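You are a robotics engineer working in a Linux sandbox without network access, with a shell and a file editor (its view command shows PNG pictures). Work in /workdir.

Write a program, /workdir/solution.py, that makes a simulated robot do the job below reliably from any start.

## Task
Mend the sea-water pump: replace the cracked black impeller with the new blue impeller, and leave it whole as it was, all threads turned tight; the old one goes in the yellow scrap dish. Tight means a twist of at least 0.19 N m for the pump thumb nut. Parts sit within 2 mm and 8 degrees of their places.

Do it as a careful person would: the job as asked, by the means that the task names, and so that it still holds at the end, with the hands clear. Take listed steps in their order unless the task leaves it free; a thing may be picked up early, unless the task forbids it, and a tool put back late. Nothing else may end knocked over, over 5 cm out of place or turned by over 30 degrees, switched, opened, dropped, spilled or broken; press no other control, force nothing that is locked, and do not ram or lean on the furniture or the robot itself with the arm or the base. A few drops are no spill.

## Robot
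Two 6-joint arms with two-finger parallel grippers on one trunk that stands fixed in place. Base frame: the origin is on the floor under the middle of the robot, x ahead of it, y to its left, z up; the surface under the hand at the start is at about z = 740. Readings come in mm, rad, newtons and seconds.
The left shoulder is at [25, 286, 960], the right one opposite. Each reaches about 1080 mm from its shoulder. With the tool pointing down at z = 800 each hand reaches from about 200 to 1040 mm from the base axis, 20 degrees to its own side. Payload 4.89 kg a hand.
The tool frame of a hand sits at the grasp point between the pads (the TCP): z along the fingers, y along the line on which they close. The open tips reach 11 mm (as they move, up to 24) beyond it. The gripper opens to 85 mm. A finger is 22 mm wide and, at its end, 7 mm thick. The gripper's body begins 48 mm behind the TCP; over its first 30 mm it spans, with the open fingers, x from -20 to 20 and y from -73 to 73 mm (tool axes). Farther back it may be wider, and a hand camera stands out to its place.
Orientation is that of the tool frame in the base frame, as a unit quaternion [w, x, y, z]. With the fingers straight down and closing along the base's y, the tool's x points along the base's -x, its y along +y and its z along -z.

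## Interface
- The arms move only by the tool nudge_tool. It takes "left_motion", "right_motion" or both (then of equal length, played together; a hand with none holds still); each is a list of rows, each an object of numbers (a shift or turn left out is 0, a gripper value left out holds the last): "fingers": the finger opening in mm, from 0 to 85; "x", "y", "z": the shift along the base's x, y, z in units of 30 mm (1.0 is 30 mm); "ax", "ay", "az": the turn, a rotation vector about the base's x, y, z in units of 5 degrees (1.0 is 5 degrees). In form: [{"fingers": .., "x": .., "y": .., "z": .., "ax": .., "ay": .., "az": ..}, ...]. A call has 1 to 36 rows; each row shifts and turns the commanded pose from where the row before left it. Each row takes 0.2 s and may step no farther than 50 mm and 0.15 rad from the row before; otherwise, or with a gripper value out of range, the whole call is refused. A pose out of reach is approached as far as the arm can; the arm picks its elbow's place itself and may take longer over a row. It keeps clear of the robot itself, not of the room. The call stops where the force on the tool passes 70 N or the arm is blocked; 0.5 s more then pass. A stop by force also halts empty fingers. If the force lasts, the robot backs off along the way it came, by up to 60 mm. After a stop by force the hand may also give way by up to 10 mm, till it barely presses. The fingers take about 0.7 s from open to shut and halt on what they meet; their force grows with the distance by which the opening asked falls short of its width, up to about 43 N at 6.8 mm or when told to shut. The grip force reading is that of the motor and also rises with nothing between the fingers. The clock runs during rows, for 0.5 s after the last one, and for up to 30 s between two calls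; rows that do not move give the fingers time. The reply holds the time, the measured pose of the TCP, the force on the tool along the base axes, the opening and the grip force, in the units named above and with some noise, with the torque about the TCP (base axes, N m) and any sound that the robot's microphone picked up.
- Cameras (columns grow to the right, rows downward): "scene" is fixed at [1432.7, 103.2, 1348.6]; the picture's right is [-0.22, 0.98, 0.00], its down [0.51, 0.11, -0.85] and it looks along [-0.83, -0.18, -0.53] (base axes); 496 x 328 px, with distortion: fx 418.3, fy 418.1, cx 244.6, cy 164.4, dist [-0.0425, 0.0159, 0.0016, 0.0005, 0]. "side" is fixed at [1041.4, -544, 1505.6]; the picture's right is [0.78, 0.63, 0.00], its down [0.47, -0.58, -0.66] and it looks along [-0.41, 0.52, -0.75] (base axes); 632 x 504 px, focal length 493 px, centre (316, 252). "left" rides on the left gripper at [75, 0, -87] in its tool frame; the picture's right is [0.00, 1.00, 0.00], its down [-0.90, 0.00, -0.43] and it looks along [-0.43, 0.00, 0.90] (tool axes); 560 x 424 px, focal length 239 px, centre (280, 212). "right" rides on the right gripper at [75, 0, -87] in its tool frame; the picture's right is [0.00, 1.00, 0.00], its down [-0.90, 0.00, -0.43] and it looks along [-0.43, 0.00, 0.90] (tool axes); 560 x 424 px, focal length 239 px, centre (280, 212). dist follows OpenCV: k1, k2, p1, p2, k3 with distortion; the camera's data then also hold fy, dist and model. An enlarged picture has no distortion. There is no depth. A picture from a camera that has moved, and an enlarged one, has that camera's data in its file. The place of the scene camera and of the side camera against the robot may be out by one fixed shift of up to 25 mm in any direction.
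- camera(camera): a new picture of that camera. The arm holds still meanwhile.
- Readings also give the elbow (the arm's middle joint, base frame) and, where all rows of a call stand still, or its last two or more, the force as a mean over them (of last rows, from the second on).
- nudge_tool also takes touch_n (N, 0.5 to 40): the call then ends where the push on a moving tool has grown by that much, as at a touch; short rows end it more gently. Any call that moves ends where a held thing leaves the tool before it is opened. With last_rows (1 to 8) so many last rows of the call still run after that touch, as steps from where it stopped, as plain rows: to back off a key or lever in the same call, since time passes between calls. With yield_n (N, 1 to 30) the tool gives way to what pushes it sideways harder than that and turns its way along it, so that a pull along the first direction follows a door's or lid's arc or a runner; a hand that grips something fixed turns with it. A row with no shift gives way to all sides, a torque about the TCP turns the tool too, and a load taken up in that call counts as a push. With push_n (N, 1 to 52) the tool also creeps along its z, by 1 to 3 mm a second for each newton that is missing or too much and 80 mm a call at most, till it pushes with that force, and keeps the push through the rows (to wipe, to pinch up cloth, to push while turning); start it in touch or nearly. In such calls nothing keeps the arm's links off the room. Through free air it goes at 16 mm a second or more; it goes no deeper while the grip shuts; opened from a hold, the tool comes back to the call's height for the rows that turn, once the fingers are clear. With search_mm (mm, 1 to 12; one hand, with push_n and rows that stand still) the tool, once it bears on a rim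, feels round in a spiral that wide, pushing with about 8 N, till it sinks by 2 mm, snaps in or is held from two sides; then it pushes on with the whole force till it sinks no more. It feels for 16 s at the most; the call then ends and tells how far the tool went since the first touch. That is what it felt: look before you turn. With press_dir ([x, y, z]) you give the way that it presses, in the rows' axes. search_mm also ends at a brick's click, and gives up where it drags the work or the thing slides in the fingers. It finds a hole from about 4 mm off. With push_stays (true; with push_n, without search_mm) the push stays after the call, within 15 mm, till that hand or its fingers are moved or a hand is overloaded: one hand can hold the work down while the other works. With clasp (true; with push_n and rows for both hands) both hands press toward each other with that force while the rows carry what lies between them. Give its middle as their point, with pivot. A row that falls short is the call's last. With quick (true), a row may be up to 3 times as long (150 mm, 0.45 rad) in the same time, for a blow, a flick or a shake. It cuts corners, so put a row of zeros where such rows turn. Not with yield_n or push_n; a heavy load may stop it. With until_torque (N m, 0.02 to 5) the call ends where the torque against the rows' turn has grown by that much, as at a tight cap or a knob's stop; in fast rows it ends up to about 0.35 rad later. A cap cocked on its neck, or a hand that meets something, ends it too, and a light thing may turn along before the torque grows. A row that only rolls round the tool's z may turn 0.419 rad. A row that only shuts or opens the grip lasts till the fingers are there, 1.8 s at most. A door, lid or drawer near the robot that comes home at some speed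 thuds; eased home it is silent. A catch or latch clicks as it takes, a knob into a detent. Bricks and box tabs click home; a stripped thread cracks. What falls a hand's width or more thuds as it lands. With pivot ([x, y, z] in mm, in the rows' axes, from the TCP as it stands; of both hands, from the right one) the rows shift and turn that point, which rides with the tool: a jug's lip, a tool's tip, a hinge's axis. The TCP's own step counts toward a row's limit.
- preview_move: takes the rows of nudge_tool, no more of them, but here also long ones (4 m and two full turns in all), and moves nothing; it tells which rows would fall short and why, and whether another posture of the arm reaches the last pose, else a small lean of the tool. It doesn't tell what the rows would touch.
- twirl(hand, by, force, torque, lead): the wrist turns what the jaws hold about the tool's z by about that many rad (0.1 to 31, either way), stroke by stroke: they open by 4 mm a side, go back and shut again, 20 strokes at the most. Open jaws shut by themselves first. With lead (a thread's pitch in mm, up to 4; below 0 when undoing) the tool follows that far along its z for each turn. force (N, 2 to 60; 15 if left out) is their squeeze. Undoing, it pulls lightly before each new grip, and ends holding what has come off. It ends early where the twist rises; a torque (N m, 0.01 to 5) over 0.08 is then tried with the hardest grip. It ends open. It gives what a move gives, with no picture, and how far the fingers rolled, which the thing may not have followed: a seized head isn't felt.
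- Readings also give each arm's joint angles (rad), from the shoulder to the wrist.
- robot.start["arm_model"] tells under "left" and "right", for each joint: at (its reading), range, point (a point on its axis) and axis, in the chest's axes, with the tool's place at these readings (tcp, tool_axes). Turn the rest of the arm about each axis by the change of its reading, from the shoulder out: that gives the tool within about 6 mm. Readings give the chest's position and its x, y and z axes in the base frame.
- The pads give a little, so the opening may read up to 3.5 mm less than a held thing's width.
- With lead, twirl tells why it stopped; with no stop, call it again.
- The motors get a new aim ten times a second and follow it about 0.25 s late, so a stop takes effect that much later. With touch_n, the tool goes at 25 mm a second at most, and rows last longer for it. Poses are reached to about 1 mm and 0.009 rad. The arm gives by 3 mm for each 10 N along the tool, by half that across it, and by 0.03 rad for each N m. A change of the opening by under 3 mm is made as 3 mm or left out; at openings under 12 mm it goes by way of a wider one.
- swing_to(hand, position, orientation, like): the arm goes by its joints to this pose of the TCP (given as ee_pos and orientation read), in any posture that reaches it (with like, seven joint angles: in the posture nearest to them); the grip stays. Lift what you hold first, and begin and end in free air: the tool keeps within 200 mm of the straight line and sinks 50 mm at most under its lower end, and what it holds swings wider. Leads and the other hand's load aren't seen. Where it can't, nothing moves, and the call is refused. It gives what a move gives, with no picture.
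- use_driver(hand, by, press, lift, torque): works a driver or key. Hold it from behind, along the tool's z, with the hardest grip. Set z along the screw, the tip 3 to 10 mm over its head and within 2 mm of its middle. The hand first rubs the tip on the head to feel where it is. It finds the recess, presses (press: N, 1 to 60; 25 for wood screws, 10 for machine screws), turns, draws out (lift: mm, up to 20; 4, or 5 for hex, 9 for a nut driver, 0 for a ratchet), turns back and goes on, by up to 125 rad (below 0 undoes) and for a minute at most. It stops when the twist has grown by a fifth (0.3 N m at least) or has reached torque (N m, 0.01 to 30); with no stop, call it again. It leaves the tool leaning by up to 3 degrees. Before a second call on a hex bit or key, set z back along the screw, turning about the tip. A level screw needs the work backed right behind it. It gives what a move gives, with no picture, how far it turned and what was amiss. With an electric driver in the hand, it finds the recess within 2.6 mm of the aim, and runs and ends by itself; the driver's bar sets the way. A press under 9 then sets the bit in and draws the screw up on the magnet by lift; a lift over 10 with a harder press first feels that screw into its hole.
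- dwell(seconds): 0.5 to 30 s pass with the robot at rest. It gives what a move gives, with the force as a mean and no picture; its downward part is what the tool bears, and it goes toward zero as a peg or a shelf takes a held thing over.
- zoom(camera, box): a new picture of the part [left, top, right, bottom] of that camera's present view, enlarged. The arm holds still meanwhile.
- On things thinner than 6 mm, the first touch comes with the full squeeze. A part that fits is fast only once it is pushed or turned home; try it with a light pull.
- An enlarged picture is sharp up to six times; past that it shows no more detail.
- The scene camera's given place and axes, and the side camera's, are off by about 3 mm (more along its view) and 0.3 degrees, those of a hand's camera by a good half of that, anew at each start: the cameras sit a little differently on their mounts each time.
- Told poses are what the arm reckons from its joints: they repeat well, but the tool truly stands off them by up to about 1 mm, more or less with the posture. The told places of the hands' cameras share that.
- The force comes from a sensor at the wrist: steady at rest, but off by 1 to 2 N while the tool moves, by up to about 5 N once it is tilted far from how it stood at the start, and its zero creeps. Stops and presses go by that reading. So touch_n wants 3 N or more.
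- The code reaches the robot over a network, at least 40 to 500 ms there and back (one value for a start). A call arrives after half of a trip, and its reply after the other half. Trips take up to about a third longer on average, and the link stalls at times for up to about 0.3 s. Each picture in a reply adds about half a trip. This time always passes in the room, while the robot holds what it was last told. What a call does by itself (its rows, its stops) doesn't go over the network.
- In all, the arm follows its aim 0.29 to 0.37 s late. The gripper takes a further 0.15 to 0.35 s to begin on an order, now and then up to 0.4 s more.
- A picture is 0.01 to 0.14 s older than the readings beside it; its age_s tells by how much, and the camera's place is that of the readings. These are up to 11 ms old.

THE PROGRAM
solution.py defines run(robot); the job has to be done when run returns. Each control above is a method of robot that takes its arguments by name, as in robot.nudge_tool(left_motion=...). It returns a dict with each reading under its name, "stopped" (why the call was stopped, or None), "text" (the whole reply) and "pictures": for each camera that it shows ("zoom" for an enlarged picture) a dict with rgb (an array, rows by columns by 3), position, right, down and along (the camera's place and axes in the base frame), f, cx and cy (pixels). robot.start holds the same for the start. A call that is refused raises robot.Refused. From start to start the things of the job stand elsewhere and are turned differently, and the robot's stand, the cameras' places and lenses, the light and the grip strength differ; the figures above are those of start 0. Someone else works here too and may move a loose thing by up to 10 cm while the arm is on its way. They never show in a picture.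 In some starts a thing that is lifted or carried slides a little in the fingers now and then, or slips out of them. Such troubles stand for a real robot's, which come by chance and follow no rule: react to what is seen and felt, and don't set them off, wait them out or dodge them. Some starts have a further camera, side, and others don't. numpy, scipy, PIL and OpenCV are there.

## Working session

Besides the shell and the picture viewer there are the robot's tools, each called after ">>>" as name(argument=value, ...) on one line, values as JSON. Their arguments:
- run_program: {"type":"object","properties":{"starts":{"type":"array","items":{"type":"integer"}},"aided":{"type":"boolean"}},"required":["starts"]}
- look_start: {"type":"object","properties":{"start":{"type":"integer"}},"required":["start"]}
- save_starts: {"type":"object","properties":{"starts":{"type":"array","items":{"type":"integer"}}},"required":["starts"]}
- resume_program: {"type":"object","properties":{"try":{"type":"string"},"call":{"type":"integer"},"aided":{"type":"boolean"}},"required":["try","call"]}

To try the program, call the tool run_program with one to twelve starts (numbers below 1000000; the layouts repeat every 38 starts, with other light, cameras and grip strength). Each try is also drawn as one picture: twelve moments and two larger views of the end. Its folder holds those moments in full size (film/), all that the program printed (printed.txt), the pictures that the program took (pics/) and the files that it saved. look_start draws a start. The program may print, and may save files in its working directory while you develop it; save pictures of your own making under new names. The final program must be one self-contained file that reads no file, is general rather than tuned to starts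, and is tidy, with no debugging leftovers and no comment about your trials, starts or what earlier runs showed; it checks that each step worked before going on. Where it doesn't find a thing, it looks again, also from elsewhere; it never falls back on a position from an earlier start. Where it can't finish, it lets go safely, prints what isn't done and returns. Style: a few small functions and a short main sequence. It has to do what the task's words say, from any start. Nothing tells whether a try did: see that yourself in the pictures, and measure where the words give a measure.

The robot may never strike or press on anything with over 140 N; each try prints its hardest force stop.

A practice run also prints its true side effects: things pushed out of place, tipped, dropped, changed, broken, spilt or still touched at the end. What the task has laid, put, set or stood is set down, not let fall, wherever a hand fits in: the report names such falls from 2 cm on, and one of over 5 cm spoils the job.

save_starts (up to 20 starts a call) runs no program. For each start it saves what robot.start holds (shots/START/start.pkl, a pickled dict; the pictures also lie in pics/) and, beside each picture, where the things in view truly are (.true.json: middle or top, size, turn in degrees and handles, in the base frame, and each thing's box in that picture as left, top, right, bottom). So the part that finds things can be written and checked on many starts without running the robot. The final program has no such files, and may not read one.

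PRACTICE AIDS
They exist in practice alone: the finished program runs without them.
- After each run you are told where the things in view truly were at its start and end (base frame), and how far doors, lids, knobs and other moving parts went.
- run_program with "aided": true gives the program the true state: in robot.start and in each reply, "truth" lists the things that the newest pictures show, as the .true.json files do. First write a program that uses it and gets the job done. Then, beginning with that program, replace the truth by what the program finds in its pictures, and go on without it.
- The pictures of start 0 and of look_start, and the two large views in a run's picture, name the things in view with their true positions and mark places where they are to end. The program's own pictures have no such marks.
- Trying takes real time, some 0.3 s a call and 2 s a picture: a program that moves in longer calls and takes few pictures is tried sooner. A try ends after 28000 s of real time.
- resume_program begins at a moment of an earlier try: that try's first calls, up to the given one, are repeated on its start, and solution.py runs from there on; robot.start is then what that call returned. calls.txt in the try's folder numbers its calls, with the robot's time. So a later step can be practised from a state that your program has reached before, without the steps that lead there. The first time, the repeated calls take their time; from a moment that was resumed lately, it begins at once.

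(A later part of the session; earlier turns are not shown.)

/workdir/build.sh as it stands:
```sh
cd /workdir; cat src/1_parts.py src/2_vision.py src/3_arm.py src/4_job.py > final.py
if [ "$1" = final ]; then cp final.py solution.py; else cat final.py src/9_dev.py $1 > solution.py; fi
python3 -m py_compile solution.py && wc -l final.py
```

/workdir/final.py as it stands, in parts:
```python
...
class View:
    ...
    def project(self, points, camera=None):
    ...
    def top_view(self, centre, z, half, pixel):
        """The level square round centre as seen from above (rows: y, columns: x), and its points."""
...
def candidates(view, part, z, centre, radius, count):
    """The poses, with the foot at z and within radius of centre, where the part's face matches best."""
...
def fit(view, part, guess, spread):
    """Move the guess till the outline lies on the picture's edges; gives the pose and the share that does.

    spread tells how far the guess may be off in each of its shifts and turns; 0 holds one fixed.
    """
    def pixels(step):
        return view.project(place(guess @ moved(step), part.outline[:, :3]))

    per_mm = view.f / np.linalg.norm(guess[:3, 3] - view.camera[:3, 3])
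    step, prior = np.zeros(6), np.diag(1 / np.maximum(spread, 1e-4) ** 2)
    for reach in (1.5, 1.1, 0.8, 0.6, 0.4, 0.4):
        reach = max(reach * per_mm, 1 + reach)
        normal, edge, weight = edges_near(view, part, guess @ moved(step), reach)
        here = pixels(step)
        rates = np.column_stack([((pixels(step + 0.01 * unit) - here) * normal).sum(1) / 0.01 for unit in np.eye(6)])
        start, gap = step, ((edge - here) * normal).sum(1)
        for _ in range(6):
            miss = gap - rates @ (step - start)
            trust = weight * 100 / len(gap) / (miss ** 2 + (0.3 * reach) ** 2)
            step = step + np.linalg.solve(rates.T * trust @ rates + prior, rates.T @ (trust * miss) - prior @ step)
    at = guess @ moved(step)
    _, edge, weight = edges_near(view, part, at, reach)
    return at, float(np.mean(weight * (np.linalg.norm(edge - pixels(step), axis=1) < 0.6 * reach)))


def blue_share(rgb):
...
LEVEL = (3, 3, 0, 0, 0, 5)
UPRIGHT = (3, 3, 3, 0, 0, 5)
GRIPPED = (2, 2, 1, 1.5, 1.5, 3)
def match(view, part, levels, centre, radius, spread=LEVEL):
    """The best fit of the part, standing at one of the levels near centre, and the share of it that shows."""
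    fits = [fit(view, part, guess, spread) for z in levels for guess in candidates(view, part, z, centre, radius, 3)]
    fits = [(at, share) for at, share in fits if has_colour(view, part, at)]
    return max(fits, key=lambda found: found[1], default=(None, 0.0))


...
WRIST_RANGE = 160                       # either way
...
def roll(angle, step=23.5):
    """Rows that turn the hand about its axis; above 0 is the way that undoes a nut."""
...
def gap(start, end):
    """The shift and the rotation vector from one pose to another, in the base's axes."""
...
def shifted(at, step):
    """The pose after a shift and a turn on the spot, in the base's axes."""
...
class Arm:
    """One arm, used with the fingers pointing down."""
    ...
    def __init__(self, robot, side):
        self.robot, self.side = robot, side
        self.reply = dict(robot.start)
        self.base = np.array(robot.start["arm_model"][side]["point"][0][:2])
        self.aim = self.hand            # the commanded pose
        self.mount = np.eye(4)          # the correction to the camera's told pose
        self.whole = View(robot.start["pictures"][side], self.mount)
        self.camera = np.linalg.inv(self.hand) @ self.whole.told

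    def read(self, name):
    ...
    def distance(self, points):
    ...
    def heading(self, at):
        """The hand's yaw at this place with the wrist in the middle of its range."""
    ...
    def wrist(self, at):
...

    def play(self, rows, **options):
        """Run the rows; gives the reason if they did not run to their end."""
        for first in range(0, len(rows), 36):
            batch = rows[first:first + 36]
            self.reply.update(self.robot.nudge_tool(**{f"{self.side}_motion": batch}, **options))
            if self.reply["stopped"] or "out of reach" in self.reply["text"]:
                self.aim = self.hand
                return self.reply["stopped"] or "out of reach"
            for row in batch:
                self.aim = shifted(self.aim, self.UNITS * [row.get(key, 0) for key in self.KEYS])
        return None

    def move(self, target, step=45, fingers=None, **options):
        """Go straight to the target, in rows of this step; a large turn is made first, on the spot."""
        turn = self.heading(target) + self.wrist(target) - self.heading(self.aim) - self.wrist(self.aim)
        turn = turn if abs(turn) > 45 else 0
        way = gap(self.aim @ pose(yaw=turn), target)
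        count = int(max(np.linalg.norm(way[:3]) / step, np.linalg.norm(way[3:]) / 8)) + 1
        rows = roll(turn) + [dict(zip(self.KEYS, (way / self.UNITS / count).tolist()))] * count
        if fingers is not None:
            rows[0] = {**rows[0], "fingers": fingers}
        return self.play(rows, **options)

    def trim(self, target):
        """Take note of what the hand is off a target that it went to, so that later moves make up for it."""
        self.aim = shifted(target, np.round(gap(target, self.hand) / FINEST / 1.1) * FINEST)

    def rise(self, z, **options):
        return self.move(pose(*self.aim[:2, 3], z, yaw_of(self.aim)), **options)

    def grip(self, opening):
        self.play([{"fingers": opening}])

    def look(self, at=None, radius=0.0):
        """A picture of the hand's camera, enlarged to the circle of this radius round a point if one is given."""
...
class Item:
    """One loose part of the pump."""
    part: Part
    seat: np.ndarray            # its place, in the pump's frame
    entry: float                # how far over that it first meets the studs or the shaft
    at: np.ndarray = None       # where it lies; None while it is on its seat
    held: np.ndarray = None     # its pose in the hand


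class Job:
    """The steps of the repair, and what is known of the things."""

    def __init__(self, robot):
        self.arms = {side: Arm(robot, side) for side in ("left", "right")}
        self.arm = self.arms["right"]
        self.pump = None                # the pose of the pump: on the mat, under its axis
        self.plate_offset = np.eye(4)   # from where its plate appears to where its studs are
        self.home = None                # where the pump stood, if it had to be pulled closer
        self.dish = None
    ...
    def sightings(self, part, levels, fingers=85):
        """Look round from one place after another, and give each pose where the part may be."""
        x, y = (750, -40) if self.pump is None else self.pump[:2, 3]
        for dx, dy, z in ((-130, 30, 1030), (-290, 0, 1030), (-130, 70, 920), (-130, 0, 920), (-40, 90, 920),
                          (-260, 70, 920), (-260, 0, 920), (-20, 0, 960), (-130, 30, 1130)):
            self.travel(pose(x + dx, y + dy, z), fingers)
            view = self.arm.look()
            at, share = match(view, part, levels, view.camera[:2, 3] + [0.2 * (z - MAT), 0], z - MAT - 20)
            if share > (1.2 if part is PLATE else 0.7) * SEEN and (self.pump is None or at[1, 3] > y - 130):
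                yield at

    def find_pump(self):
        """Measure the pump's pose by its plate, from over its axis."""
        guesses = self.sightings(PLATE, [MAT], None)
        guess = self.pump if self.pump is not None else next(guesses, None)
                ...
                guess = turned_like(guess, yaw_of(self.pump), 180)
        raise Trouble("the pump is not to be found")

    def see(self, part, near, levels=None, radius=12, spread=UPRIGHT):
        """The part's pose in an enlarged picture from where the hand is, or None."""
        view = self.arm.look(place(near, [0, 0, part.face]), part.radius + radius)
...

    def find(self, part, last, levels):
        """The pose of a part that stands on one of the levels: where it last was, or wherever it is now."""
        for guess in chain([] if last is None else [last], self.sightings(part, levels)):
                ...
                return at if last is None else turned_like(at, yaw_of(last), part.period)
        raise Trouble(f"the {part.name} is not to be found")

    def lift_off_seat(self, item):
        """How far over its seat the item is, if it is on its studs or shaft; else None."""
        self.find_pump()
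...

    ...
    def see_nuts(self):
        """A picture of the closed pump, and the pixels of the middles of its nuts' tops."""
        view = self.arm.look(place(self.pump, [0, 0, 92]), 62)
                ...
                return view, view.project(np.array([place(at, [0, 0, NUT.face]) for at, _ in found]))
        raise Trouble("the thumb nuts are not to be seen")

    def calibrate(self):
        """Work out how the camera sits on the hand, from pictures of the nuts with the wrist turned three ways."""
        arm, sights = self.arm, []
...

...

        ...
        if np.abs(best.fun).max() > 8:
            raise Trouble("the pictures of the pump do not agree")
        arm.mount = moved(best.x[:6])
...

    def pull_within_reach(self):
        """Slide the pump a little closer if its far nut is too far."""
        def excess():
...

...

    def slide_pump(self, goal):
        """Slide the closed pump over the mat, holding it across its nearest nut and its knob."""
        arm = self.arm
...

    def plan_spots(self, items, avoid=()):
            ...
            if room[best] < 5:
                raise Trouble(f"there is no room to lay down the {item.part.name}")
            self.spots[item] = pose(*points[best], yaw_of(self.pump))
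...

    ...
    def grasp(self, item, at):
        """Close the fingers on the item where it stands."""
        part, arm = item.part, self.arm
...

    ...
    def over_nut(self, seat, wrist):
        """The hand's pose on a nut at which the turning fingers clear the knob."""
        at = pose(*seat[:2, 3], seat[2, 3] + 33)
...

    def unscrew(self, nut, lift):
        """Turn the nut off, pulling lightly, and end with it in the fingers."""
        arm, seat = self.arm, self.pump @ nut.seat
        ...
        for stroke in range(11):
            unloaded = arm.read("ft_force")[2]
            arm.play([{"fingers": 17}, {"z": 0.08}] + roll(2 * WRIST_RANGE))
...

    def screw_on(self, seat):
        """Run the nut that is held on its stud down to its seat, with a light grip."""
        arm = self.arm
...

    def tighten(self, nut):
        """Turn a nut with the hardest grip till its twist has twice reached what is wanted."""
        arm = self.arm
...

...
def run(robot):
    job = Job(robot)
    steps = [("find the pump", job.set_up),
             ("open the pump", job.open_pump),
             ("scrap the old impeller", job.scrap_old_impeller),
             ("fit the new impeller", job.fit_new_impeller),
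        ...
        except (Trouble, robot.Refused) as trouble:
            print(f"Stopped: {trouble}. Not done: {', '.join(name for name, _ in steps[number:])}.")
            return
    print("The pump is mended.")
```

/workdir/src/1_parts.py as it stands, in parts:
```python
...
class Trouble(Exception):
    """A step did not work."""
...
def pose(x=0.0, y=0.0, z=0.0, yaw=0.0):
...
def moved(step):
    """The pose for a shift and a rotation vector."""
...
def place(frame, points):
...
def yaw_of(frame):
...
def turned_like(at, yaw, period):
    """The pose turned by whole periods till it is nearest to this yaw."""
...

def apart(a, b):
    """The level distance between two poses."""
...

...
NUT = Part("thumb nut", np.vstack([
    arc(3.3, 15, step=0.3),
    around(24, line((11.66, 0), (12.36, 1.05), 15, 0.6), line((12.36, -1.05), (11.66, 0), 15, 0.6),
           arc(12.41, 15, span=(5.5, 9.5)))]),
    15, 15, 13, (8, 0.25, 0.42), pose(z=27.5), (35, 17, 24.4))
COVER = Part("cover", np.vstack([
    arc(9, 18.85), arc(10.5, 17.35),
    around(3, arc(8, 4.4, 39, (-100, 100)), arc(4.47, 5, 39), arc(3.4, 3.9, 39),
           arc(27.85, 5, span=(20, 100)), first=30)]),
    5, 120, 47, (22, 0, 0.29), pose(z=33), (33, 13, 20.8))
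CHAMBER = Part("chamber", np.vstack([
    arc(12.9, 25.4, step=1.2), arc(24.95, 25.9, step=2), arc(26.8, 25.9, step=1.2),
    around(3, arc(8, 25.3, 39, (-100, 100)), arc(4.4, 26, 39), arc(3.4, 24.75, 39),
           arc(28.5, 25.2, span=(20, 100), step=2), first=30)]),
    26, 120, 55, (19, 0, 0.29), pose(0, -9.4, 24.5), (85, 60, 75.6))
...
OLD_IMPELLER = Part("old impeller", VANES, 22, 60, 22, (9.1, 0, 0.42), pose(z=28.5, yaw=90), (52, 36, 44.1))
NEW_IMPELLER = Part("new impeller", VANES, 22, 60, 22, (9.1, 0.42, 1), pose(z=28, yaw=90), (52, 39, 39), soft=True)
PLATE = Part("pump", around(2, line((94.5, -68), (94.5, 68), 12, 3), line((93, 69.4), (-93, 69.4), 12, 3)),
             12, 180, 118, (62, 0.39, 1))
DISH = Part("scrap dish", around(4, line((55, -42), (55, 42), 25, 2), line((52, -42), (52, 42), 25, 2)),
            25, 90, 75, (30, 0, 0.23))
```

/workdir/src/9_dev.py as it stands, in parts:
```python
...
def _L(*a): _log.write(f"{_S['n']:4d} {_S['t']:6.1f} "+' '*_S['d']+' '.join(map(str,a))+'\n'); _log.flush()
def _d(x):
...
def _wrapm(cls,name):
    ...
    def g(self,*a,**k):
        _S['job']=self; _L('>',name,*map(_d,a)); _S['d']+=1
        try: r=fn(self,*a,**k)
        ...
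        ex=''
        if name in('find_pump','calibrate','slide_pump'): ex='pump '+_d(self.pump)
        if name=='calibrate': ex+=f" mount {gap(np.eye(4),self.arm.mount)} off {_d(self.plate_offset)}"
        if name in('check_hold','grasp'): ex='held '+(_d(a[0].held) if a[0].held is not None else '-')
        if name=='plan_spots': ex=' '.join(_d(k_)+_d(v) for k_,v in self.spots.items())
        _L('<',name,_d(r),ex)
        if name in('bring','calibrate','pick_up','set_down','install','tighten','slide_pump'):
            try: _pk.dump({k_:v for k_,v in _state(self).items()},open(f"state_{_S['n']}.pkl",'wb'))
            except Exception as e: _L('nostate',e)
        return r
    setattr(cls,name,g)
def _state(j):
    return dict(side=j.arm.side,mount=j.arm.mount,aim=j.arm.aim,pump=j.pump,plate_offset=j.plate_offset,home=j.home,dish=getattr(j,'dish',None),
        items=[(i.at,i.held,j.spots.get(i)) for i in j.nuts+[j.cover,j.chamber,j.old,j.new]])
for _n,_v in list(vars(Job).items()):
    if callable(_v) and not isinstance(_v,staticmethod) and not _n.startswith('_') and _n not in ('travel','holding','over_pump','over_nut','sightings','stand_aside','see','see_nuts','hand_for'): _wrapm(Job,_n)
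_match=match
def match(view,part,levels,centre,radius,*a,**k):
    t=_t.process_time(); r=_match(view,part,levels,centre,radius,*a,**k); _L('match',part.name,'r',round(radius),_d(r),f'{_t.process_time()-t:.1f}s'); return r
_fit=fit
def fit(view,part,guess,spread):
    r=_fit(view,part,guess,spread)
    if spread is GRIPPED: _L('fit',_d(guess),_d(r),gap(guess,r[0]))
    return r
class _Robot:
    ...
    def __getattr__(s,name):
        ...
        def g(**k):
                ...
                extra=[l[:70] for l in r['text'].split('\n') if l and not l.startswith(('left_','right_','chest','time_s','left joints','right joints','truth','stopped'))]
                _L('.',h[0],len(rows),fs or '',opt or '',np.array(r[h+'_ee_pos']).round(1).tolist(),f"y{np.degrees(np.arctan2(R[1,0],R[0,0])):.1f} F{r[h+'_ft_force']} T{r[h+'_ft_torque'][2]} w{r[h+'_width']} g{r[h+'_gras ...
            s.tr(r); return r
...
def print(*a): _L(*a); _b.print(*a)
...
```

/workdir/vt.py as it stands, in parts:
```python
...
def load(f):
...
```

View /workdir/v/a.png

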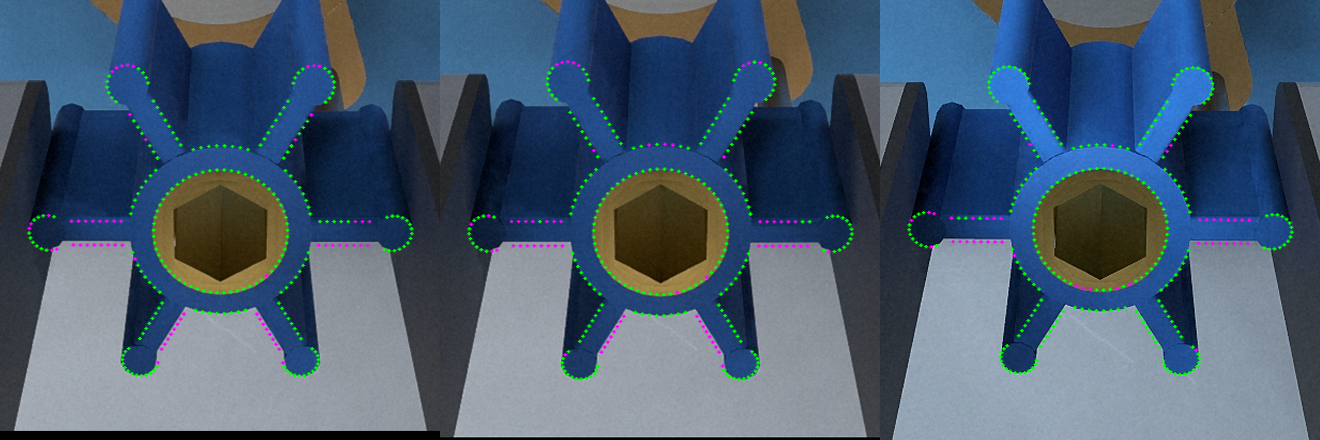

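```bash
cd /workdir && grep -rhoE ".{0,120}left the tool.{0,120}" runs/*/printed.txt runs/*/calls.txt runs/*/log.txt 2>/dev/null | sort | uniq -c | sort -rn | head -5; grep -h STOP runs/018*/log.txt | sed 's/.*STOP//' | cut -c1-60 | sort | uniq -c; head -30 runs/018_start0/calls.txt | cut -c1-150; sed -n '/> unscrew/,/< unscrew/p' runs/018_start1/log.txt | grep -v TRUE | head -24 | cut -c1-170
```

```text
      1 9.84] F=[-1.8, 0.1, 2.2] T=[0.04, 0.05, 0.01] w=38.4 g=1.5 j6=-1.318 stop=stopped in row 4 (right hand): the held thing left the tool; the commanded pose is now the measured one ['stopped in row 4 (right hand): the held thing left the tool; the commande
      1 2.403 0.0 [-0.1, -0.1, 0.6] 0.0 stopped in row 4 (right hand): the held thing left the tool; the commanded pose is now the measured one [] [-152.0]
     31  the force on the tool changed by a 
1 1.1 s nudge_tool
2 3.5 s nudge_tool
3 6.9 s nudge_tool
4 8.8 s nudge_tool
5 9.1 s camera
6 10.9 s nudge_tool
7 12.8 s nudge_tool
8 14.5 s nudge_tool
9 14.8 s zoom
10 17.4 s nudge_tool
11 17.7 s zoom
12 20.9 s nudge_tool
13 21.4 s zoom
14 23.7 s nudge_tool
15 24.0 s zoom
16 25.4 s nudge_tool
17 25.6 s zoom
18 27.8 s nudge_tool
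19 29.4 s nudge_tool
20 29.6 s camera
21 30.9 s nudge_tool
22 32.3 s nudge_tool
23 34.0 s nudge_tool
24 34.3 s zoom
25 35.0 s zoom
26 36.9 s nudge_tool
27 39.4 s nudge_tool
28 41.3 s nudge_tool
29 46.1 s nudge_tool
30 50.6 s nudge_tool
  73   93.8    > unscrew thumb nut0 1.08
  74   96.4     . l 1 [31]  [762.0, 74.7, 889.8] y0.2 F[0.5, -0.4, 0.4] T0.0 w30.8 g0.0  
  75   99.0     . l 9   [762.1, 74.9, 876.6] y-176.2 F[0.3, 0.4, 0.8] T0.0 w30.8 g0.1  
  76  100.9     . l 5  {'touch_n': 6} [761.9, 74.9, 858.6] y-176.1 F[0.2, 0.3, 0.5] T0.0 w30.8 g0.2  
  77  105.3     . l 16 [17]  [762.0, 75.2, 859.9] y143.5 F[1.5, 1.1, -5.4] T-0.04 w25.0 g32.9  
  78  110.0     . l 16 [31]  [762.1, 74.9, 858.6] y-176.4 F[0.0, 0.3, 0.7] T0.0 w30.8 g0.0  
  79  114.4     . l 16 [17]  [762.0, 75.1, 859.8] y143.5 F[0.3, 0.9, -5.2] T-0.03 w24.2 g32.8  
  80  119.3     . l 16 [31]  [762.0, 74.9, 858.7] y-176.4 F[-0.1, 0.5, 0.8] T-0.01 w31.2 g0.0  
  81  124.2     . l 16 [17]  [761.9, 75.1, 859.7] y143.7 F[0.5, 1.8, -4.6] T-0.03 w25.0 g32.5  
  82  128.9     . l 16 [31]  [762.2, 74.9, 858.7] y-176.2 F[-0.2, 0.7, 0.8] T-0.01 w30.8 g0.0  
  83  133.6     . l 16 [17]  [761.7, 74.8, 859.7] y143.7 F[0.3, 0.2, -5.6] T-0.04 w25.0 g33.3  
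  84  138.6     . l 16 [31]  [762.1, 74.8, 858.8] y-176.3 F[0.2, 0.0, 0.5] T-0.01 w30.8 g0.1  
  85  143.1     . l 16 [17]  [762.0, 74.9, 859.9] y143.8 F[-0.1, 0.8, -2.7] T-0.04 w24.2 g32.1  
  86  147.4     . l 16 [31]  [762.0, 74.7, 858.7] y-176.1 F[0.2, 0.1, 0.6] T-0.02 w31.2 g0.0  
  87  151.8     . l 16 [17]  [761.8, 75.1, 859.7] y143.6 F[0.1, 0.3, -3.0] T-0.04 w25.0 g32.9  
  88  156.2     . l 16 [31]  [762.2, 74.6, 859.1] y-176.3 F[0.4, 0.7, 0.0] T-0.01 w30.8 g0.0  
  89  160.8     . l 16 [17]  [762.5, 74.5, 860.9] y143.8 F[0.3, 0.2, 0.0] T-0.03 w25.0 g33.0  
  90  162.4     . l 4  {'touch_n': 5} [762.5, 74.7, 867.0] y143.8 F[0.1, 0.5, -1.0] T-0.02 w25.0 g32.9  
  90  162.4    < unscrew True 
 109  187.9    > unscrew thumb nut1 0.54
 110  190.6     . l 1 [31]  [796.4, 16.5, 890.0] y-0.1 F[0.3, 0.3, 0.2] T-0.02 w31.2 g0.0  
 111  193.2     . l 9   [796.3, 16.7, 877.2] y-179.7 F[0.1, 0.1, 0.6] T0.0 w31.2 g0.2  
 112  195.0     . l 5  {'touch_n': 6} [795.0, 16.9, 859.1] y-179.7 F[0.7, 0.6, 1.0] T-0.01 w31.2 g0.0  
 113  199.5     . l 16 [17]  [795.1, 17.0, 860.1] y140.4 F[-0.2, 0.8, -2.8] T-0.04 w25.0 g33.1  
```

```bash
cd /workdir && cp -r src src_v1 && python3 - <<'E'
p='src/2_vision.py'; s=open(p).read()
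s=s.replace("for reach in (1.5, 1.1, 0.8, 0.6, 0.4, 0.4):","for reach in (max(1.5, part.radius / 25), max(1.1, part.radius / 50), 1.1, 0.8, 0.6, 0.4, 0.4):")
s=s.replace("""    fits = [fit(view, part, guess, spread) for z in levels for guess in candidates(view, part, z, centre, radius, 3)]
""","""    fits = [fit(view, part, guess, spread) for z in levels for guess in candidates(view, part, z, centre, radius, 4)]
""")
open(p,'w').write(s)
p='src/1_parts.py'; s=open(p).read()
s=s.replace('''def apart(a, b):''','''def upright(at, z):
    """The pose stood upright, at this height."""
    return pose(*at[:2, 3], z, yaw_of(at))


def apart(a, b):''')
open(p,'w').write(s)
p='src/3_arm.py'; s=open(p).read()
a=s.index('    def play('); b=s.index('    def trim(')
s=s[:a]+'''    def play(self, rows, **options):
        """Run the rows; tells whether a touch or a twist that the options ask for stopped them."""
        self.reply.update(self.robot.nudge_tool(**{f"{self.side}_motion": rows}, **options))
        stop = self.reply["stopped"] or ""
        for row in rows:
            self.aim = shifted(self.aim, self.UNITS * [row.get(key, 0) for key in self.KEYS])
        if stop or "out of reach" in self.reply["text"]:
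            self.aim = self.hand
        if "left the tool" in stop:
            self.dropped = True
            raise Trouble("a part slipped out of the fingers")
        if stop and not options:
            raise Trouble("the hand met something on its way")
        return bool(stop)

    def move(self, target, step=45, fingers=None, **options):
        """Go straight to the target, in rows of about this step; a large turn is made first, on the spot."""
        turn = self.heading(target) + self.wrist(target) - self.heading(self.aim) - self.wrist(self.aim)
        rows = roll(turn if abs(turn) > 45 else 0)
        way = gap(self.aim @ pose(yaw=turn if rows else 0), target)
        count = min(int(max(np.linalg.norm(way[:3]) / step, np.linalg.norm(way[3:]) / 8)) + 1, 36 - len(rows))
        rows += [dict(zip(self.KEYS, (way / self.UNITS / count).tolist()))] * count
        if fingers is not None:
            rows[0] = {**rows[0], "fingers": fingers}
        return self.play(rows, **options)

'''+s[b:]
s=s.replace('''    def rise(self, z, **options):
        return self.move(pose(*self.aim[:2, 3], z, yaw_of(self.aim)), **options)

    def grip(self, opening):
        self.play([{"fingers": opening}])
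''','''    def rise(self, z, step=45, **options):
        """Go straight up to this height, if the hand is lower."""
        return self.aim[2, 3] < z - 2 and self.move(upright(self.aim, z), step, **options)

    def grip(self, opening):
        self.play([{"fingers": opening}])
        self.dropped = False

    def holds(self, part):
        return not self.dropped and abs(self.read("width") - part.fingers[2]) < 2.5
''')
s=s.replace('''        self.mount = np.eye(4)          # the correction''','''        self.dropped = False            # whether what it held has slipped out
        self.mount = np.eye(4)          # the correction''')
open(p,'w').write(s)
E
cat > src/4_job.py <<'E'

# ---------------------------------------------------------------- the job

TABLE, MAT, PLATE_TOP, DISH_FLOOR = 740.0, 749.0, 761.0, 753.0
CLEAR = 890.0           # the hand's height at which what it holds clears the pump
REACH = 896.0           # from the arm's base, at that height
STUDS = (150, 270, 30)  # their directions from the pump's axis
STUD_CIRCLE = 39.0
NUT_TURNS = 6.2         # from the start of the thread to the seat, at 1 mm a turn
TWIST = 0.3             # N m; the nuts are turned this tight
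SEEN = 0.4              # the share of an outline that has to show
LOOKOUTS = ((-130, 30, 1030), (-290, 0, 1030), (-130, 70, 920), (-130, 0, 920), (-40, 90, 920),
            (-260, 70, 920), (-260, 0, 920), (-20, 0, 960), (-130, 30, 1130))    # x and y are from the pump


@dataclass(eq=False)
class Item:
    """One loose part of the pump."""
    part: Part
    seat: np.ndarray            # its place, in the pump's frame
    entry: float                # how far over that it first meets the studs or the shaft
    aside: tuple                # where, from the pump, it is best laid down
    on_pump: bool = True
    at: np.ndarray = None       # where it last lay
    spot: np.ndarray = None     # where there is room for it
    held: np.ndarray = None     # its pose in the hand

    def hand_for(self, goal, lift=0.0):
        """The upright pose of the hand that holds the item this far over the goal."""
        hand = pose(yaw=yaw_of(goal) - yaw_of(self.held))
        return pose(*goal[:3, 3] + [0, 0, lift] - place(hand, self.held[:3, 3])) @ hand


class Job:
    """The steps of the repair, and what is known of the things."""

    def __init__(self, robot):
        self.arms = [Arm(robot, "right"), Arm(robot, "left")]
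        self.arm = self.arms[0]
        self.pump = None        # its pose: on the mat, under its axis
        self.home = None        # where it stood, if it had to be pulled closer
        self.dish = None
        self.load = None        # the item that is being carried
        self.nuts = [Item(NUT, pose(yaw=angle) @ pose(STUD_CIRCLE, 0, 77, -angle), 11, (-30, 125)) for angle in STUDS]
        self.cover = Item(COVER, pose(z=72), 16, (-160, 130))
        self.chamber = Item(CHAMBER, pose(z=46), 42, (-170, 20))
        self.old = Item(OLD_IMPELLER, pose(z=46), 22, (-130, 90))
        self.new = Item(NEW_IMPELLER, pose(z=46), 22, (-130, 90), on_pump=False)

    # ------------------------------------------------------------ getting about

    def travel(self, target, fingers=85, step=45):
        """Go to the target, crossing at a height that clears the pump; empty fingers open on the way."""
        arm, fingers = self.arm, None if self.load else fingers
        if apart(arm.aim, target) > 3:
            arm.rise(CLEAR, step)
            if target[2, 3] < CLEAR:
                arm.move(upright(target, CLEAR), step, fingers)
        arm.move(target, step, fingers)

    @staticmethod
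    def stand_aside(arm):
        arm.rise(1100)
        arm.move(pose(420, arm.base[1] * 1.15, 1100))

    # ------------------------------------------------------------ finding things

    def sightings(self, part, levels):
        """Look round from one place after another, and give each pose where the part may be."""
        x, y = (750, -40) if self.pump is None else self.pump[:2, 3]
        for dx, dy, z in LOOKOUTS:
            self.travel(pose(x + dx, y + dy, z))
            view = self.arm.look()
            at, share = match(view, part, levels, view.camera[:2, 3] + [0.2 * (z - MAT), 0], z - MAT - 20)
            if share > (1.3 if part is PLATE else 0.7) * SEEN and at[1, 3] > y - 135:     # short of the leaflet
                yield at

    def see(self, part, near, levels, radius, spread):
        """The part's pose in an enlarged picture from where the hand is, or None."""
        view = self.arm.look(place(near, [0, 0, part.face]), part.radius + min(radius, 10))
        at, share = match(view, part, levels, near[:2, 3], radius, spread)
        return at if share > SEEN else None

    def find(self, part, last, levels):
        """The pose of a part that stands on one of the levels: where it last was, or wherever it is now."""
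        for guess in chain([] if last is None else [last], self.sightings(part, levels)):
            for _ in range(3):
                self.travel(pose(*guess[:2, 3] + [20, 0], CLEAR), step=30 if self.load else 45)
                at = self.see(part, guess, levels, 20, LEVEL)
                if at is None:
                    break
                if apart(at, guess) < 4:
                    return turned_like(at, 0 if last is None else yaw_of(last), part.period)
                guess = at
        raise Trouble(f"the {part.name} is not to be found")

    def find_pump(self):
        self.pump = self.find(PLATE, self.pump, [MAT])

    def lift_off_seat(self, item):
        """How far over its seat the item is, if it is on its studs or shaft; else None."""
        if item.on_pump:
            self.find_pump()
            seat = self.pump @ item.seat
            at = self.see(item.part, seat, [seat[2, 3], seat[2, 3] + 6], 6, UPRIGHT)
            if at is not None and apart(at, seat) < 3:
                return at[2, 3] - seat[2, 3]
        return None

    def seated(self, item):
        lift = self.lift_off_seat(item)
        return lift is not None and lift < 2

    def free_spot(self, item):
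        """A free spot on the mat for the item, away from the leaflet."""
        self.travel(pose(*self.pump[:2, 3] + LOOKOUTS[0][:2], LOOKOUTS[0][2]))
        top, points = self.arm.look().top_view(self.pump[:2, 3], MAT, 330, 3)
        offset = points[..., :2] - self.pump[:2, 3]
        away = np.linalg.norm(offset, axis=-1)
        mat = np.nanmedian(top[(away > 120) & (away < 140)], axis=0)
        free = (np.abs(blue_share(top) - blue_share(mat)) < 0.05) & (top.sum(-1) > 0.4 * mat.sum())
        free = cv2.medianBlur(free.astype(np.uint8), 3)
        for nut in self.nuts:       # these are as grey as the mat
            if nut.at is not None and not nut.on_pump:
                free[np.linalg.norm(points[..., :2] - nut.at[:2, 3], axis=-1) < NUT.radius] = 0
        room = 3 * cv2.distanceTransform(free, cv2.DIST_L2, 5) - item.part.radius
        bother = np.linalg.norm(offset - item.aside, axis=-1) + 20 * np.maximum(24 - room, 0)
        bother += 10 * np.maximum(-20 - offset[..., 1], 0)
        bother[(self.arm.distance(points) > REACH - 20) | (away < 120)] = np.inf
        best = np.unravel_index(bother.argmin(), room.shape)
        if room[best] < 5:
            raise Trouble(f"there is no room to lay down the {item.part.name}")
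        return pose(*points[best], yaw_of(self.pump))

    # ------------------------------------------------------------ setting up

    def choose_arm(self):
        """Find the pump, take the nearer arm, and put the other out of the way."""
        self.stand_aside(self.arms[1])
        self.pump = next(self.sightings(PLATE, [MAT]), None)
        if self.pump is None:
            raise Trouble("the pump is not to be found")
        self.pump = turned_like(self.pump, 0, 180)
        self.arms.sort(key=lambda arm: arm.distance(self.pump[:3, 3]))
        if self.arms[0] is not self.arm:
            self.stand_aside(self.arm)
            self.arm = self.arms[0]

    def see_nuts(self):
        """A picture of the closed pump, and the pixels of the middles of its nuts' tops."""
        view = self.arm.look(place(self.pump, [0, 0, 92]), 62)
        for pump in (self.pump, self.pump @ pose(yaw=180)):
            seats = [pump @ nut.seat for nut in self.nuts]
            found = [match(view, NUT, [seat[2, 3]], seat[:2, 3], 12, UPRIGHT) for seat in seats]
            if min(share for _, share in found) > SEEN:
                self.pump = pump
                return view, view.project(np.array([place(at, [0, 0, NUT.face]) for at, _ in found]))
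        raise Trouble("the thumb nuts are not to be seen")

    def calibrate(self):
        """Work out how the camera sits on the hand, from pictures of the nuts with the wrist turned three ways."""
        self.find_pump()
        sights = []
        for yaw in (100, -100, 0):
            self.travel(pose(*self.pump[:2, 3], CLEAR, yaw))
            sights.append(self.see_nuts())
        tops = np.array([place(nut.seat, [0, 0, NUT.face]) for nut in self.nuts])

        def misses(values):
            nuts = place(self.pump @ pose(*values[6:8], 0, values[8]), tops)
            pixels = [view.project(nuts, view.told @ moved(values[:6])) - seen for view, seen in sights]
            return np.r_[np.ravel(pixels) / 0.4, values[:6] / [2, 2, 2, 0.2, 0.2, 0.2]]

        best = least_squares(misses, np.zeros(9))
        if np.abs(best.fun).max() > 8:
            raise Trouble("the pictures of the pump do not agree")
        self.arm.mount = moved(best.x[:6])

    def pull_within_reach(self):
        """Slide the pump a little closer if its far nut is too far."""
        self.find_pump()
        excess = max(self.arm.distance((self.pump @ nut.seat)[:3, 3]) for nut in self.nuts) - REACH
        if excess > 3:
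            self.home = self.pump if self.home is None else self.home
            way = self.arm.base - self.pump[:2, 3]
            self.slide_pump(self.pump[:2, 3] - [excess * np.linalg.norm(way) / abs(way[0]), 0])

    def slide_pump(self, goal):
        """Slide the closed pump over the mat, holding it across its nearest nut and its knob."""
        arm = self.arm
        for _ in range(4):
            way = goal - self.pump[:2, 3]
            if np.linalg.norm(way) < 3:
                return
            angle = min(STUDS, key=lambda stud: np.cos(np.radians(stud + yaw_of(self.pump))))
            hold = turned_like(self.pump @ pose(yaw=angle) @ pose(20.4, 0, 100, 90), 0, 180)
            self.travel(upright(hold, CLEAR), 70)
            if arm.move(hold, 5, touch_n=8):
                raise Trouble("the fingers do not go round the pump")
            arm.grip(50)
            arm.move(pose(*way * (1 + 7 / np.linalg.norm(way))) @ hold, 3)      # the arm gives by some 7 mm
            arm.move(pose(*(arm.hand - hold)[:2, 3]) @ hold, 3)
            arm.grip(70)
            self.pump = pose(*(arm.hand - hold)[:2, 3]) @ self.pump
            self.find_pump()
        raise Trouble("the pump does not slide")

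    # ------------------------------------------------------------ handling parts

    def grasp(self, item, at):
        """Close the fingers on the item where it stands."""
        part, arm = item.part, self.arm
        hold = turned_like(at @ part.hold, arm.heading(at), 180)
        self.travel(pose(z=30) @ hold, part.fingers[0])
        arm.trim(pose(z=30) @ hold)
        if arm.move(hold, 5, touch_n=6):
            raise Trouble(f"the fingers do not go round the {part.name}")
        arm.grip(part.fingers[1])
        item.held = np.linalg.inv(arm.hand) @ at
        item.held[1, 3] = (np.linalg.inv(hold) @ at)[1, 3]      # the fingers centre it

    def pick_up(self, item):
        """Find the item, on the pump or off it, take it and lift it clear."""
        arm, part, lift = self.arm, item.part, self.lift_off_seat(item)
        if lift is None:
            item.on_pump = False
            item.at = self.find(part, item.at, [MAT, PLATE_TOP, TABLE])
            self.grasp(item, turned_like(item.at, -yaw_of(part.hold), 360 if part is COVER else part.period)
                       if part is not CHAMBER else item.at)
        elif part is NUT:
            self.unscrew(item, lift)
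        else:
            self.grasp(item, pose(z=lift) @ self.pump @ item.seat)
        if not arm.holds(part):
            raise Trouble(f"the {part.name} is not in the fingers")
        self.load = item
        self.lift_clear()

    def lift_clear(self):
        """Lift the load: gently, as long as it may be on the studs or the shaft."""
        arm, item = self.arm, self.load
        if item.on_pump and arm.rise(min(arm.aim[2, 3] + item.entry + 3, CLEAR), 5, touch_n=30):
            self.load = None
            raise Trouble(f"the {item.part.name} sticks")
        arm.rise(CLEAR, 25)
        item.on_pump = False

    def lower(self, goal, depth, force):
        """Lower the load onto the goal, or by depth below it, till it bears; gives how far over the goal it is."""
        self.arm.move(self.load.hand_for(goal, -depth), 2, touch_n=force)
        return self.arm.hand[2, 3] - self.load.hand_for(goal)[2, 3]

    def release(self):
        """Open the fingers and take them away upwards."""
        self.arm.grip(self.load.part.fingers[0])
        self.load = None
        self.arm.rise(CLEAR, 20)

    def set_down(self, goal):
        """Stand the load on a level."""
        arm, item = self.arm, self.load
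        goal = turned_like(goal, yaw_of(item.held), 360 if item.part in (COVER, CHAMBER) else item.part.period)
        self.travel(item.hand_for(goal, 35), step=30)
        if not arm.holds(item.part):
            raise Trouble(f"the {item.part.name} is no longer in the fingers")
        if arm.move(item.hand_for(goal, 10), 5, touch_n=5):
            item.spot = None
            raise Trouble(f"something is in the way of the {item.part.name}")
        self.lower(goal, 0 if item.part.soft else 10, 4)
        item.at = goal
        self.release()

    def lay_aside(self):
        item = self.load
        if item.spot is None:
            item.spot = self.free_spot(item)
        self.set_down(item.spot)

    def free_hand(self):
        """Begin afresh: lay down what the hand holds, or note where it lost it, and lift the hand clear."""
        arm, item = self.arm, self.load
        if item and arm.holds(item.part):
            self.lift_clear()
            self.lay_aside()
        elif item:
            item.at = upright(arm.hand @ item.held, MAT)
            item.on_pump = apart(item.at, self.pump @ item.seat) < 15
            self.release()
        elif arm.aim[2, 3] < CLEAR - 2:
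            arm.grip(min(arm.read("width") + 8, 85))
            arm.rise(CLEAR, 20)

    def check_hold(self):
        """Measure how the load sits in the fingers."""
        item, hand = self.load, self.arm.hand
        part, guess = item.part, hand @ item.held
        if part.soft:
            squash = (self.arm.read("width") - 0.4) / OLD_IMPELLER.fingers[2]
            part = replace(part, outline=part.outline * [squash, 1, 1, 1, 1])
        view = self.arm.look(place(guess, [0, 0, part.face]), part.radius + 6)
        at, share = fit(view, part, guess, GRIPPED)
        if part.soft:       # the size at which it shows tells little of its distance
            ray = place(guess, [0, 0, part.face]) - view.camera[:3, 3]
            at[:3, 3] -= ray * (ray @ (at - guess)[:3, 3]) / (ray @ ray)
        slide = np.abs(gap(guess, at))
        if share < SEEN or slide[:3].max() > (1.2 if part.soft else 2.5) or slide[3:].max() > 3:
            raise Trouble(f"the {part.name} has slid in the fingers")
        item.held = np.linalg.inv(hand) @ at

    def install(self):
        """Put the load on its studs or shaft."""
        arm, item, part = self.arm, self.load, self.load.part
        self.find_pump()
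        seat = turned_like(self.pump @ item.seat, arm.heading(self.pump) + yaw_of(item.held),
                           {NUT: NUT.period, NEW_IMPELLER: 180}.get(part, 360))
        self.travel(item.hand_for(seat, item.entry + 12), step=20)
        self.check_hold()
        for lift in (item.entry + 7, item.entry + 3):
            arm.move(item.hand_for(seat, lift))
            arm.trim(item.hand_for(seat, lift))
        item.on_pump = True
        goal = pose(z=NUT_TURNS - 1) @ seat if part is NUT else seat
        depth = 0 if part.soft else 3
        left = self.lower(goal, depth, 4)
        if 2.5 < left < item.entry - 3 and part is not NUT:
            self.check_hold()
            left = self.lower(goal, depth, 15)
        if left > 2.5:
            raise Trouble(f"the {part.name} does not go on")
        if part is NUT:
            self.screw_on(seat)
        else:
            self.release()

    # ------------------------------------------------------------ the nuts

    def over_nut(self, seat, wrist):
        """The hand's pose on a nut at which the turning fingers clear the knob."""
        at = pose(*seat[:2, 3], seat[2, 3] + 33)
        return at @ pose(yaw=self.arm.heading(at) + wrist)

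    def go_round_nut(self, hold):
        self.travel(pose(z=20) @ hold, 31)
        self.arm.trim(pose(z=20) @ hold)
        if self.arm.move(hold, 4, touch_n=6):
            raise Trouble("the fingers do not go round the thumb nut")

    def unscrew(self, nut, lift):
        """Turn the nut off, pulling lightly, and end with it in the fingers."""
        arm, seat = self.arm, self.pump @ nut.seat
        hold = self.over_nut(seat, -WRIST_RANGE)
        self.go_round_nut(hold)
        for stroke in range(11):
            unloaded = arm.read("ft_force")[2]
            arm.play([{"fingers": 17}, {"z": 0.08}] + roll(2 * WRIST_RANGE))
            if not arm.holds(NUT):
                break
            if stroke >= NUT_TURNS - lift - 1.5 and arm.read("ft_force")[2] > unloaded - 2.5:
                nut.held = np.linalg.inv(arm.hand) @ pose(*arm.hand[:2, 3], seat[2, 3] + NUT_TURNS + 1, yaw_of(arm.hand))
                if not arm.rise(hold[2, 3] + 8, 1.5, touch_n=5):
                    return
                arm.move(pose(z=2.4) @ self.over_nut(seat, WRIST_RANGE), 3)
            arm.play([{"fingers": 31}, {"z": -0.08}] + roll(-2 * WRIST_RANGE))
        raise Trouble("the thumb nut does not come off")

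    def screw_on(self, seat):
        """Run the nut that is held on its stud down to its seat, with a light grip."""
        arm = self.arm
        turned = arm.wrist(arm.aim) + WRIST_RANGE
        arm.play([{"z": -0.03}] + roll(-turned) + [{"fingers": 31}])
        self.load = None
        while turned < 360 * (NUT_TURNS + 1):
            arm.move(self.over_nut(seat, WRIST_RANGE))
            resists = arm.play([{"fingers": 22}] + roll(-2 * WRIST_RANGE), until_torque=0.13)
            arm.grip(31)
            turned += max(WRIST_RANGE - arm.wrist(arm.aim), 90)
            if resists and turned > 360 * (NUT_TURNS - 0.8):
                break
        arm.rise(CLEAR, 20)

    # ------------------------------------------------------------ the steps

    def take_off(self, item):
        item.spot = self.free_spot(item)
        self.pick_up(item)
        self.lay_aside()
        item.at = self.find(item.part, item.at, [MAT])

    def in_dish(self, item):
        self.dish = self.find(DISH, self.dish, [MAT, TABLE])
        if item.on_pump:
            return False
        floor = pose(z=DISH_FLOOR - MAT) @ self.dish
        view = self.arm.look(floor[:3, 3], DISH.radius)
        return match(view, item.part, [floor[2, 3]], floor[:2, 3], 32)[1] > SEEN

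    def scrap(self, item):
        if not self.in_dish(item):
            self.pick_up(item)
            self.dish = self.find(DISH, self.dish, [MAT, TABLE])
            self.set_down(pose(z=DISH_FLOOR - MAT) @ self.dish)
            if not self.in_dish(item):
                raise Trouble(f"the {item.part.name} is not in the dish")

    def put_on(self, item):
        if not self.seated(item):
            self.pick_up(item)
            self.install()
            if not self.seated(item):
                raise Trouble(f"the {item.part.name} is not on its seat")

    def tighten(self, nut):
        """Turn a nut with the hardest grip till its twist has twice reached what is wanted."""
        arm = self.arm
        self.find_pump()
        seat = self.pump @ nut.seat
        across = yaw_of(self.pump) + np.degrees(np.arctan2(nut.seat[1, 3], nut.seat[0, 3]))
        hold = turned_like(pose(*seat[:2, 3], seat[2, 3] + 29, across), arm.heading(seat), 180) @ pose(yaw=35)
        self.go_round_nut(hold)
        reached = 0
        for _ in range(10):
            arm.grip(0)
            reached += arm.holds(NUT) and arm.play(roll(-70, 3.5), until_torque=TWIST)
            arm.grip(31)
            if reached == 2:
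                break
            arm.move(hold)
        if not self.seated(nut) or reached < 2:
            raise Trouble("the thumb nut is not tight")

    def put_pump_back(self):
        """Slide the pump back if it was pulled closer, and go over the nut that it was held by."""
        if self.home is not None:
            self.find_pump()
            self.slide_pump(self.home[:2, 3])
            self.tighten(min(self.nuts, key=lambda nut: (self.pump @ nut.seat)[0, 3]))

    def withdraw(self):
        self.travel(pose(*self.arm.aim[:2, 3] - [200, 0], 1030))

    def attempt(self, step, *items):
        """Do a step, beginning it afresh where it goes wrong; tells whether it got done."""
        for _ in range(6):
            try:
                self.free_hand()
                step(*items)
                return True
            except (Trouble, self.arm.robot.Refused) as trouble:
                print(f"Trouble: {trouble}.")
        return False


def run(robot):
    job = Job(robot)
    casing = job.nuts + [job.cover, job.chamber]
    steps = [("find the pump", job.choose_arm),
             ("measure the pump", job.calibrate),
             ("bring the pump within reach", job.pull_within_reach),
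             *((f"take off the {item.part.name}", job.take_off, item) for item in casing),
             ("scrap the old impeller", job.scrap, job.old),
             *((f"put on the {item.part.name}", job.put_on, item) for item in [job.new] + casing[::-1]),
             *(("tighten the thumb nut", job.tighten, nut) for nut in job.nuts),
             ("put the pump back", job.put_pump_back),
             ("see that the old impeller is in the dish", job.scrap, job.old)]
    while steps and job.attempt(*steps[0][1:]):
        del steps[0]
    job.attempt(job.withdraw)
    print("Not done: " + ", ".join(step[0] for step in steps) + "." if steps else "The pump is mended.")
E
python3 - <<'E'
p='/workdir/src/9_dev.py'; s=open(p).read()
a=s.index("        ex=''"); b=s.index("_match=match")
s=s[:a]+'''        ex=''
        if name in('find_pump','calibrate','slide_pump'): ex='pump '+_d(self.pump)
        if name=='calibrate': ex+=f" mount {gap(np.eye(4),self.arm.mount)}"
        if name in('check_hold','pick_up') and self.load: ex='held '+_d(self.load.held)
        if name not in _QUIET or ex: _L('<',name,_d(r),ex)
        if name in('attempt','pick_up'):
            try: _pk.dump(_state(self),open(f"state_{_S['n']}.pkl",'wb'))
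            except Exception as e: _L('nostate',e)
        return r
    setattr(cls,name,g)
_QUIET=('find_pump','free_hand','release','lift_clear','attempt','go_round_nut','lay_aside')
def _items(j): return j.nuts+[j.cover,j.chamber,j.old,j.new]
def _state(j):
    return dict(side=j.arm.side,mount=j.arm.mount,aim=j.arm.aim,pump=j.pump,home=j.home,dish=j.dish,load=_items(j).index(j.load) if j.load else None,
        items=[(i.on_pump,i.at,i.spot,i.held) for i in _items(j)])
def _restore(j,path):
    s=_pk.load(open(path,'rb')); j.arms.sort(key=lambda a:a.side!=s['side']); j.arm=j.arms[0]
    j.arm.mount,j.arm.aim,j.pump,j.home,j.dish=s['mount'],s['aim'],s['pump'],s['home'],s['dish']
    for i,v in zip(_items(j),s['items']): i.on_pump,i.at,i.spot,i.held=v
    j.load=None if s['load'] is None else _items(j)[s['load']]
for _n,_v in list(vars(Job).items()):
    if callable(_v) and not isinstance(_v,staticmethod) and not _n.startswith('_') and _n not in ('travel','over_nut','sightings','see','see_nuts','seated'): _wrapm(Job,_n)
'''+s[b:]
s=s.replace("_S['job']=self; _L('>',name,*map(_d,a)); _S['d']+=1","_S['job']=self; (name in _QUIET[:-3]) or _L('>',name,*map(_d,a)); _S['d']+=1")
s=s.replace("r['stopped'].split('): ')[-1][:34]","r['stopped'].split('): ')[-1][:40]")
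open(p,'w').write(s)
E
sh build.sh && python3 -m pyflakes final.py 2>/dev/null | head
```

```text
848 final.py
```

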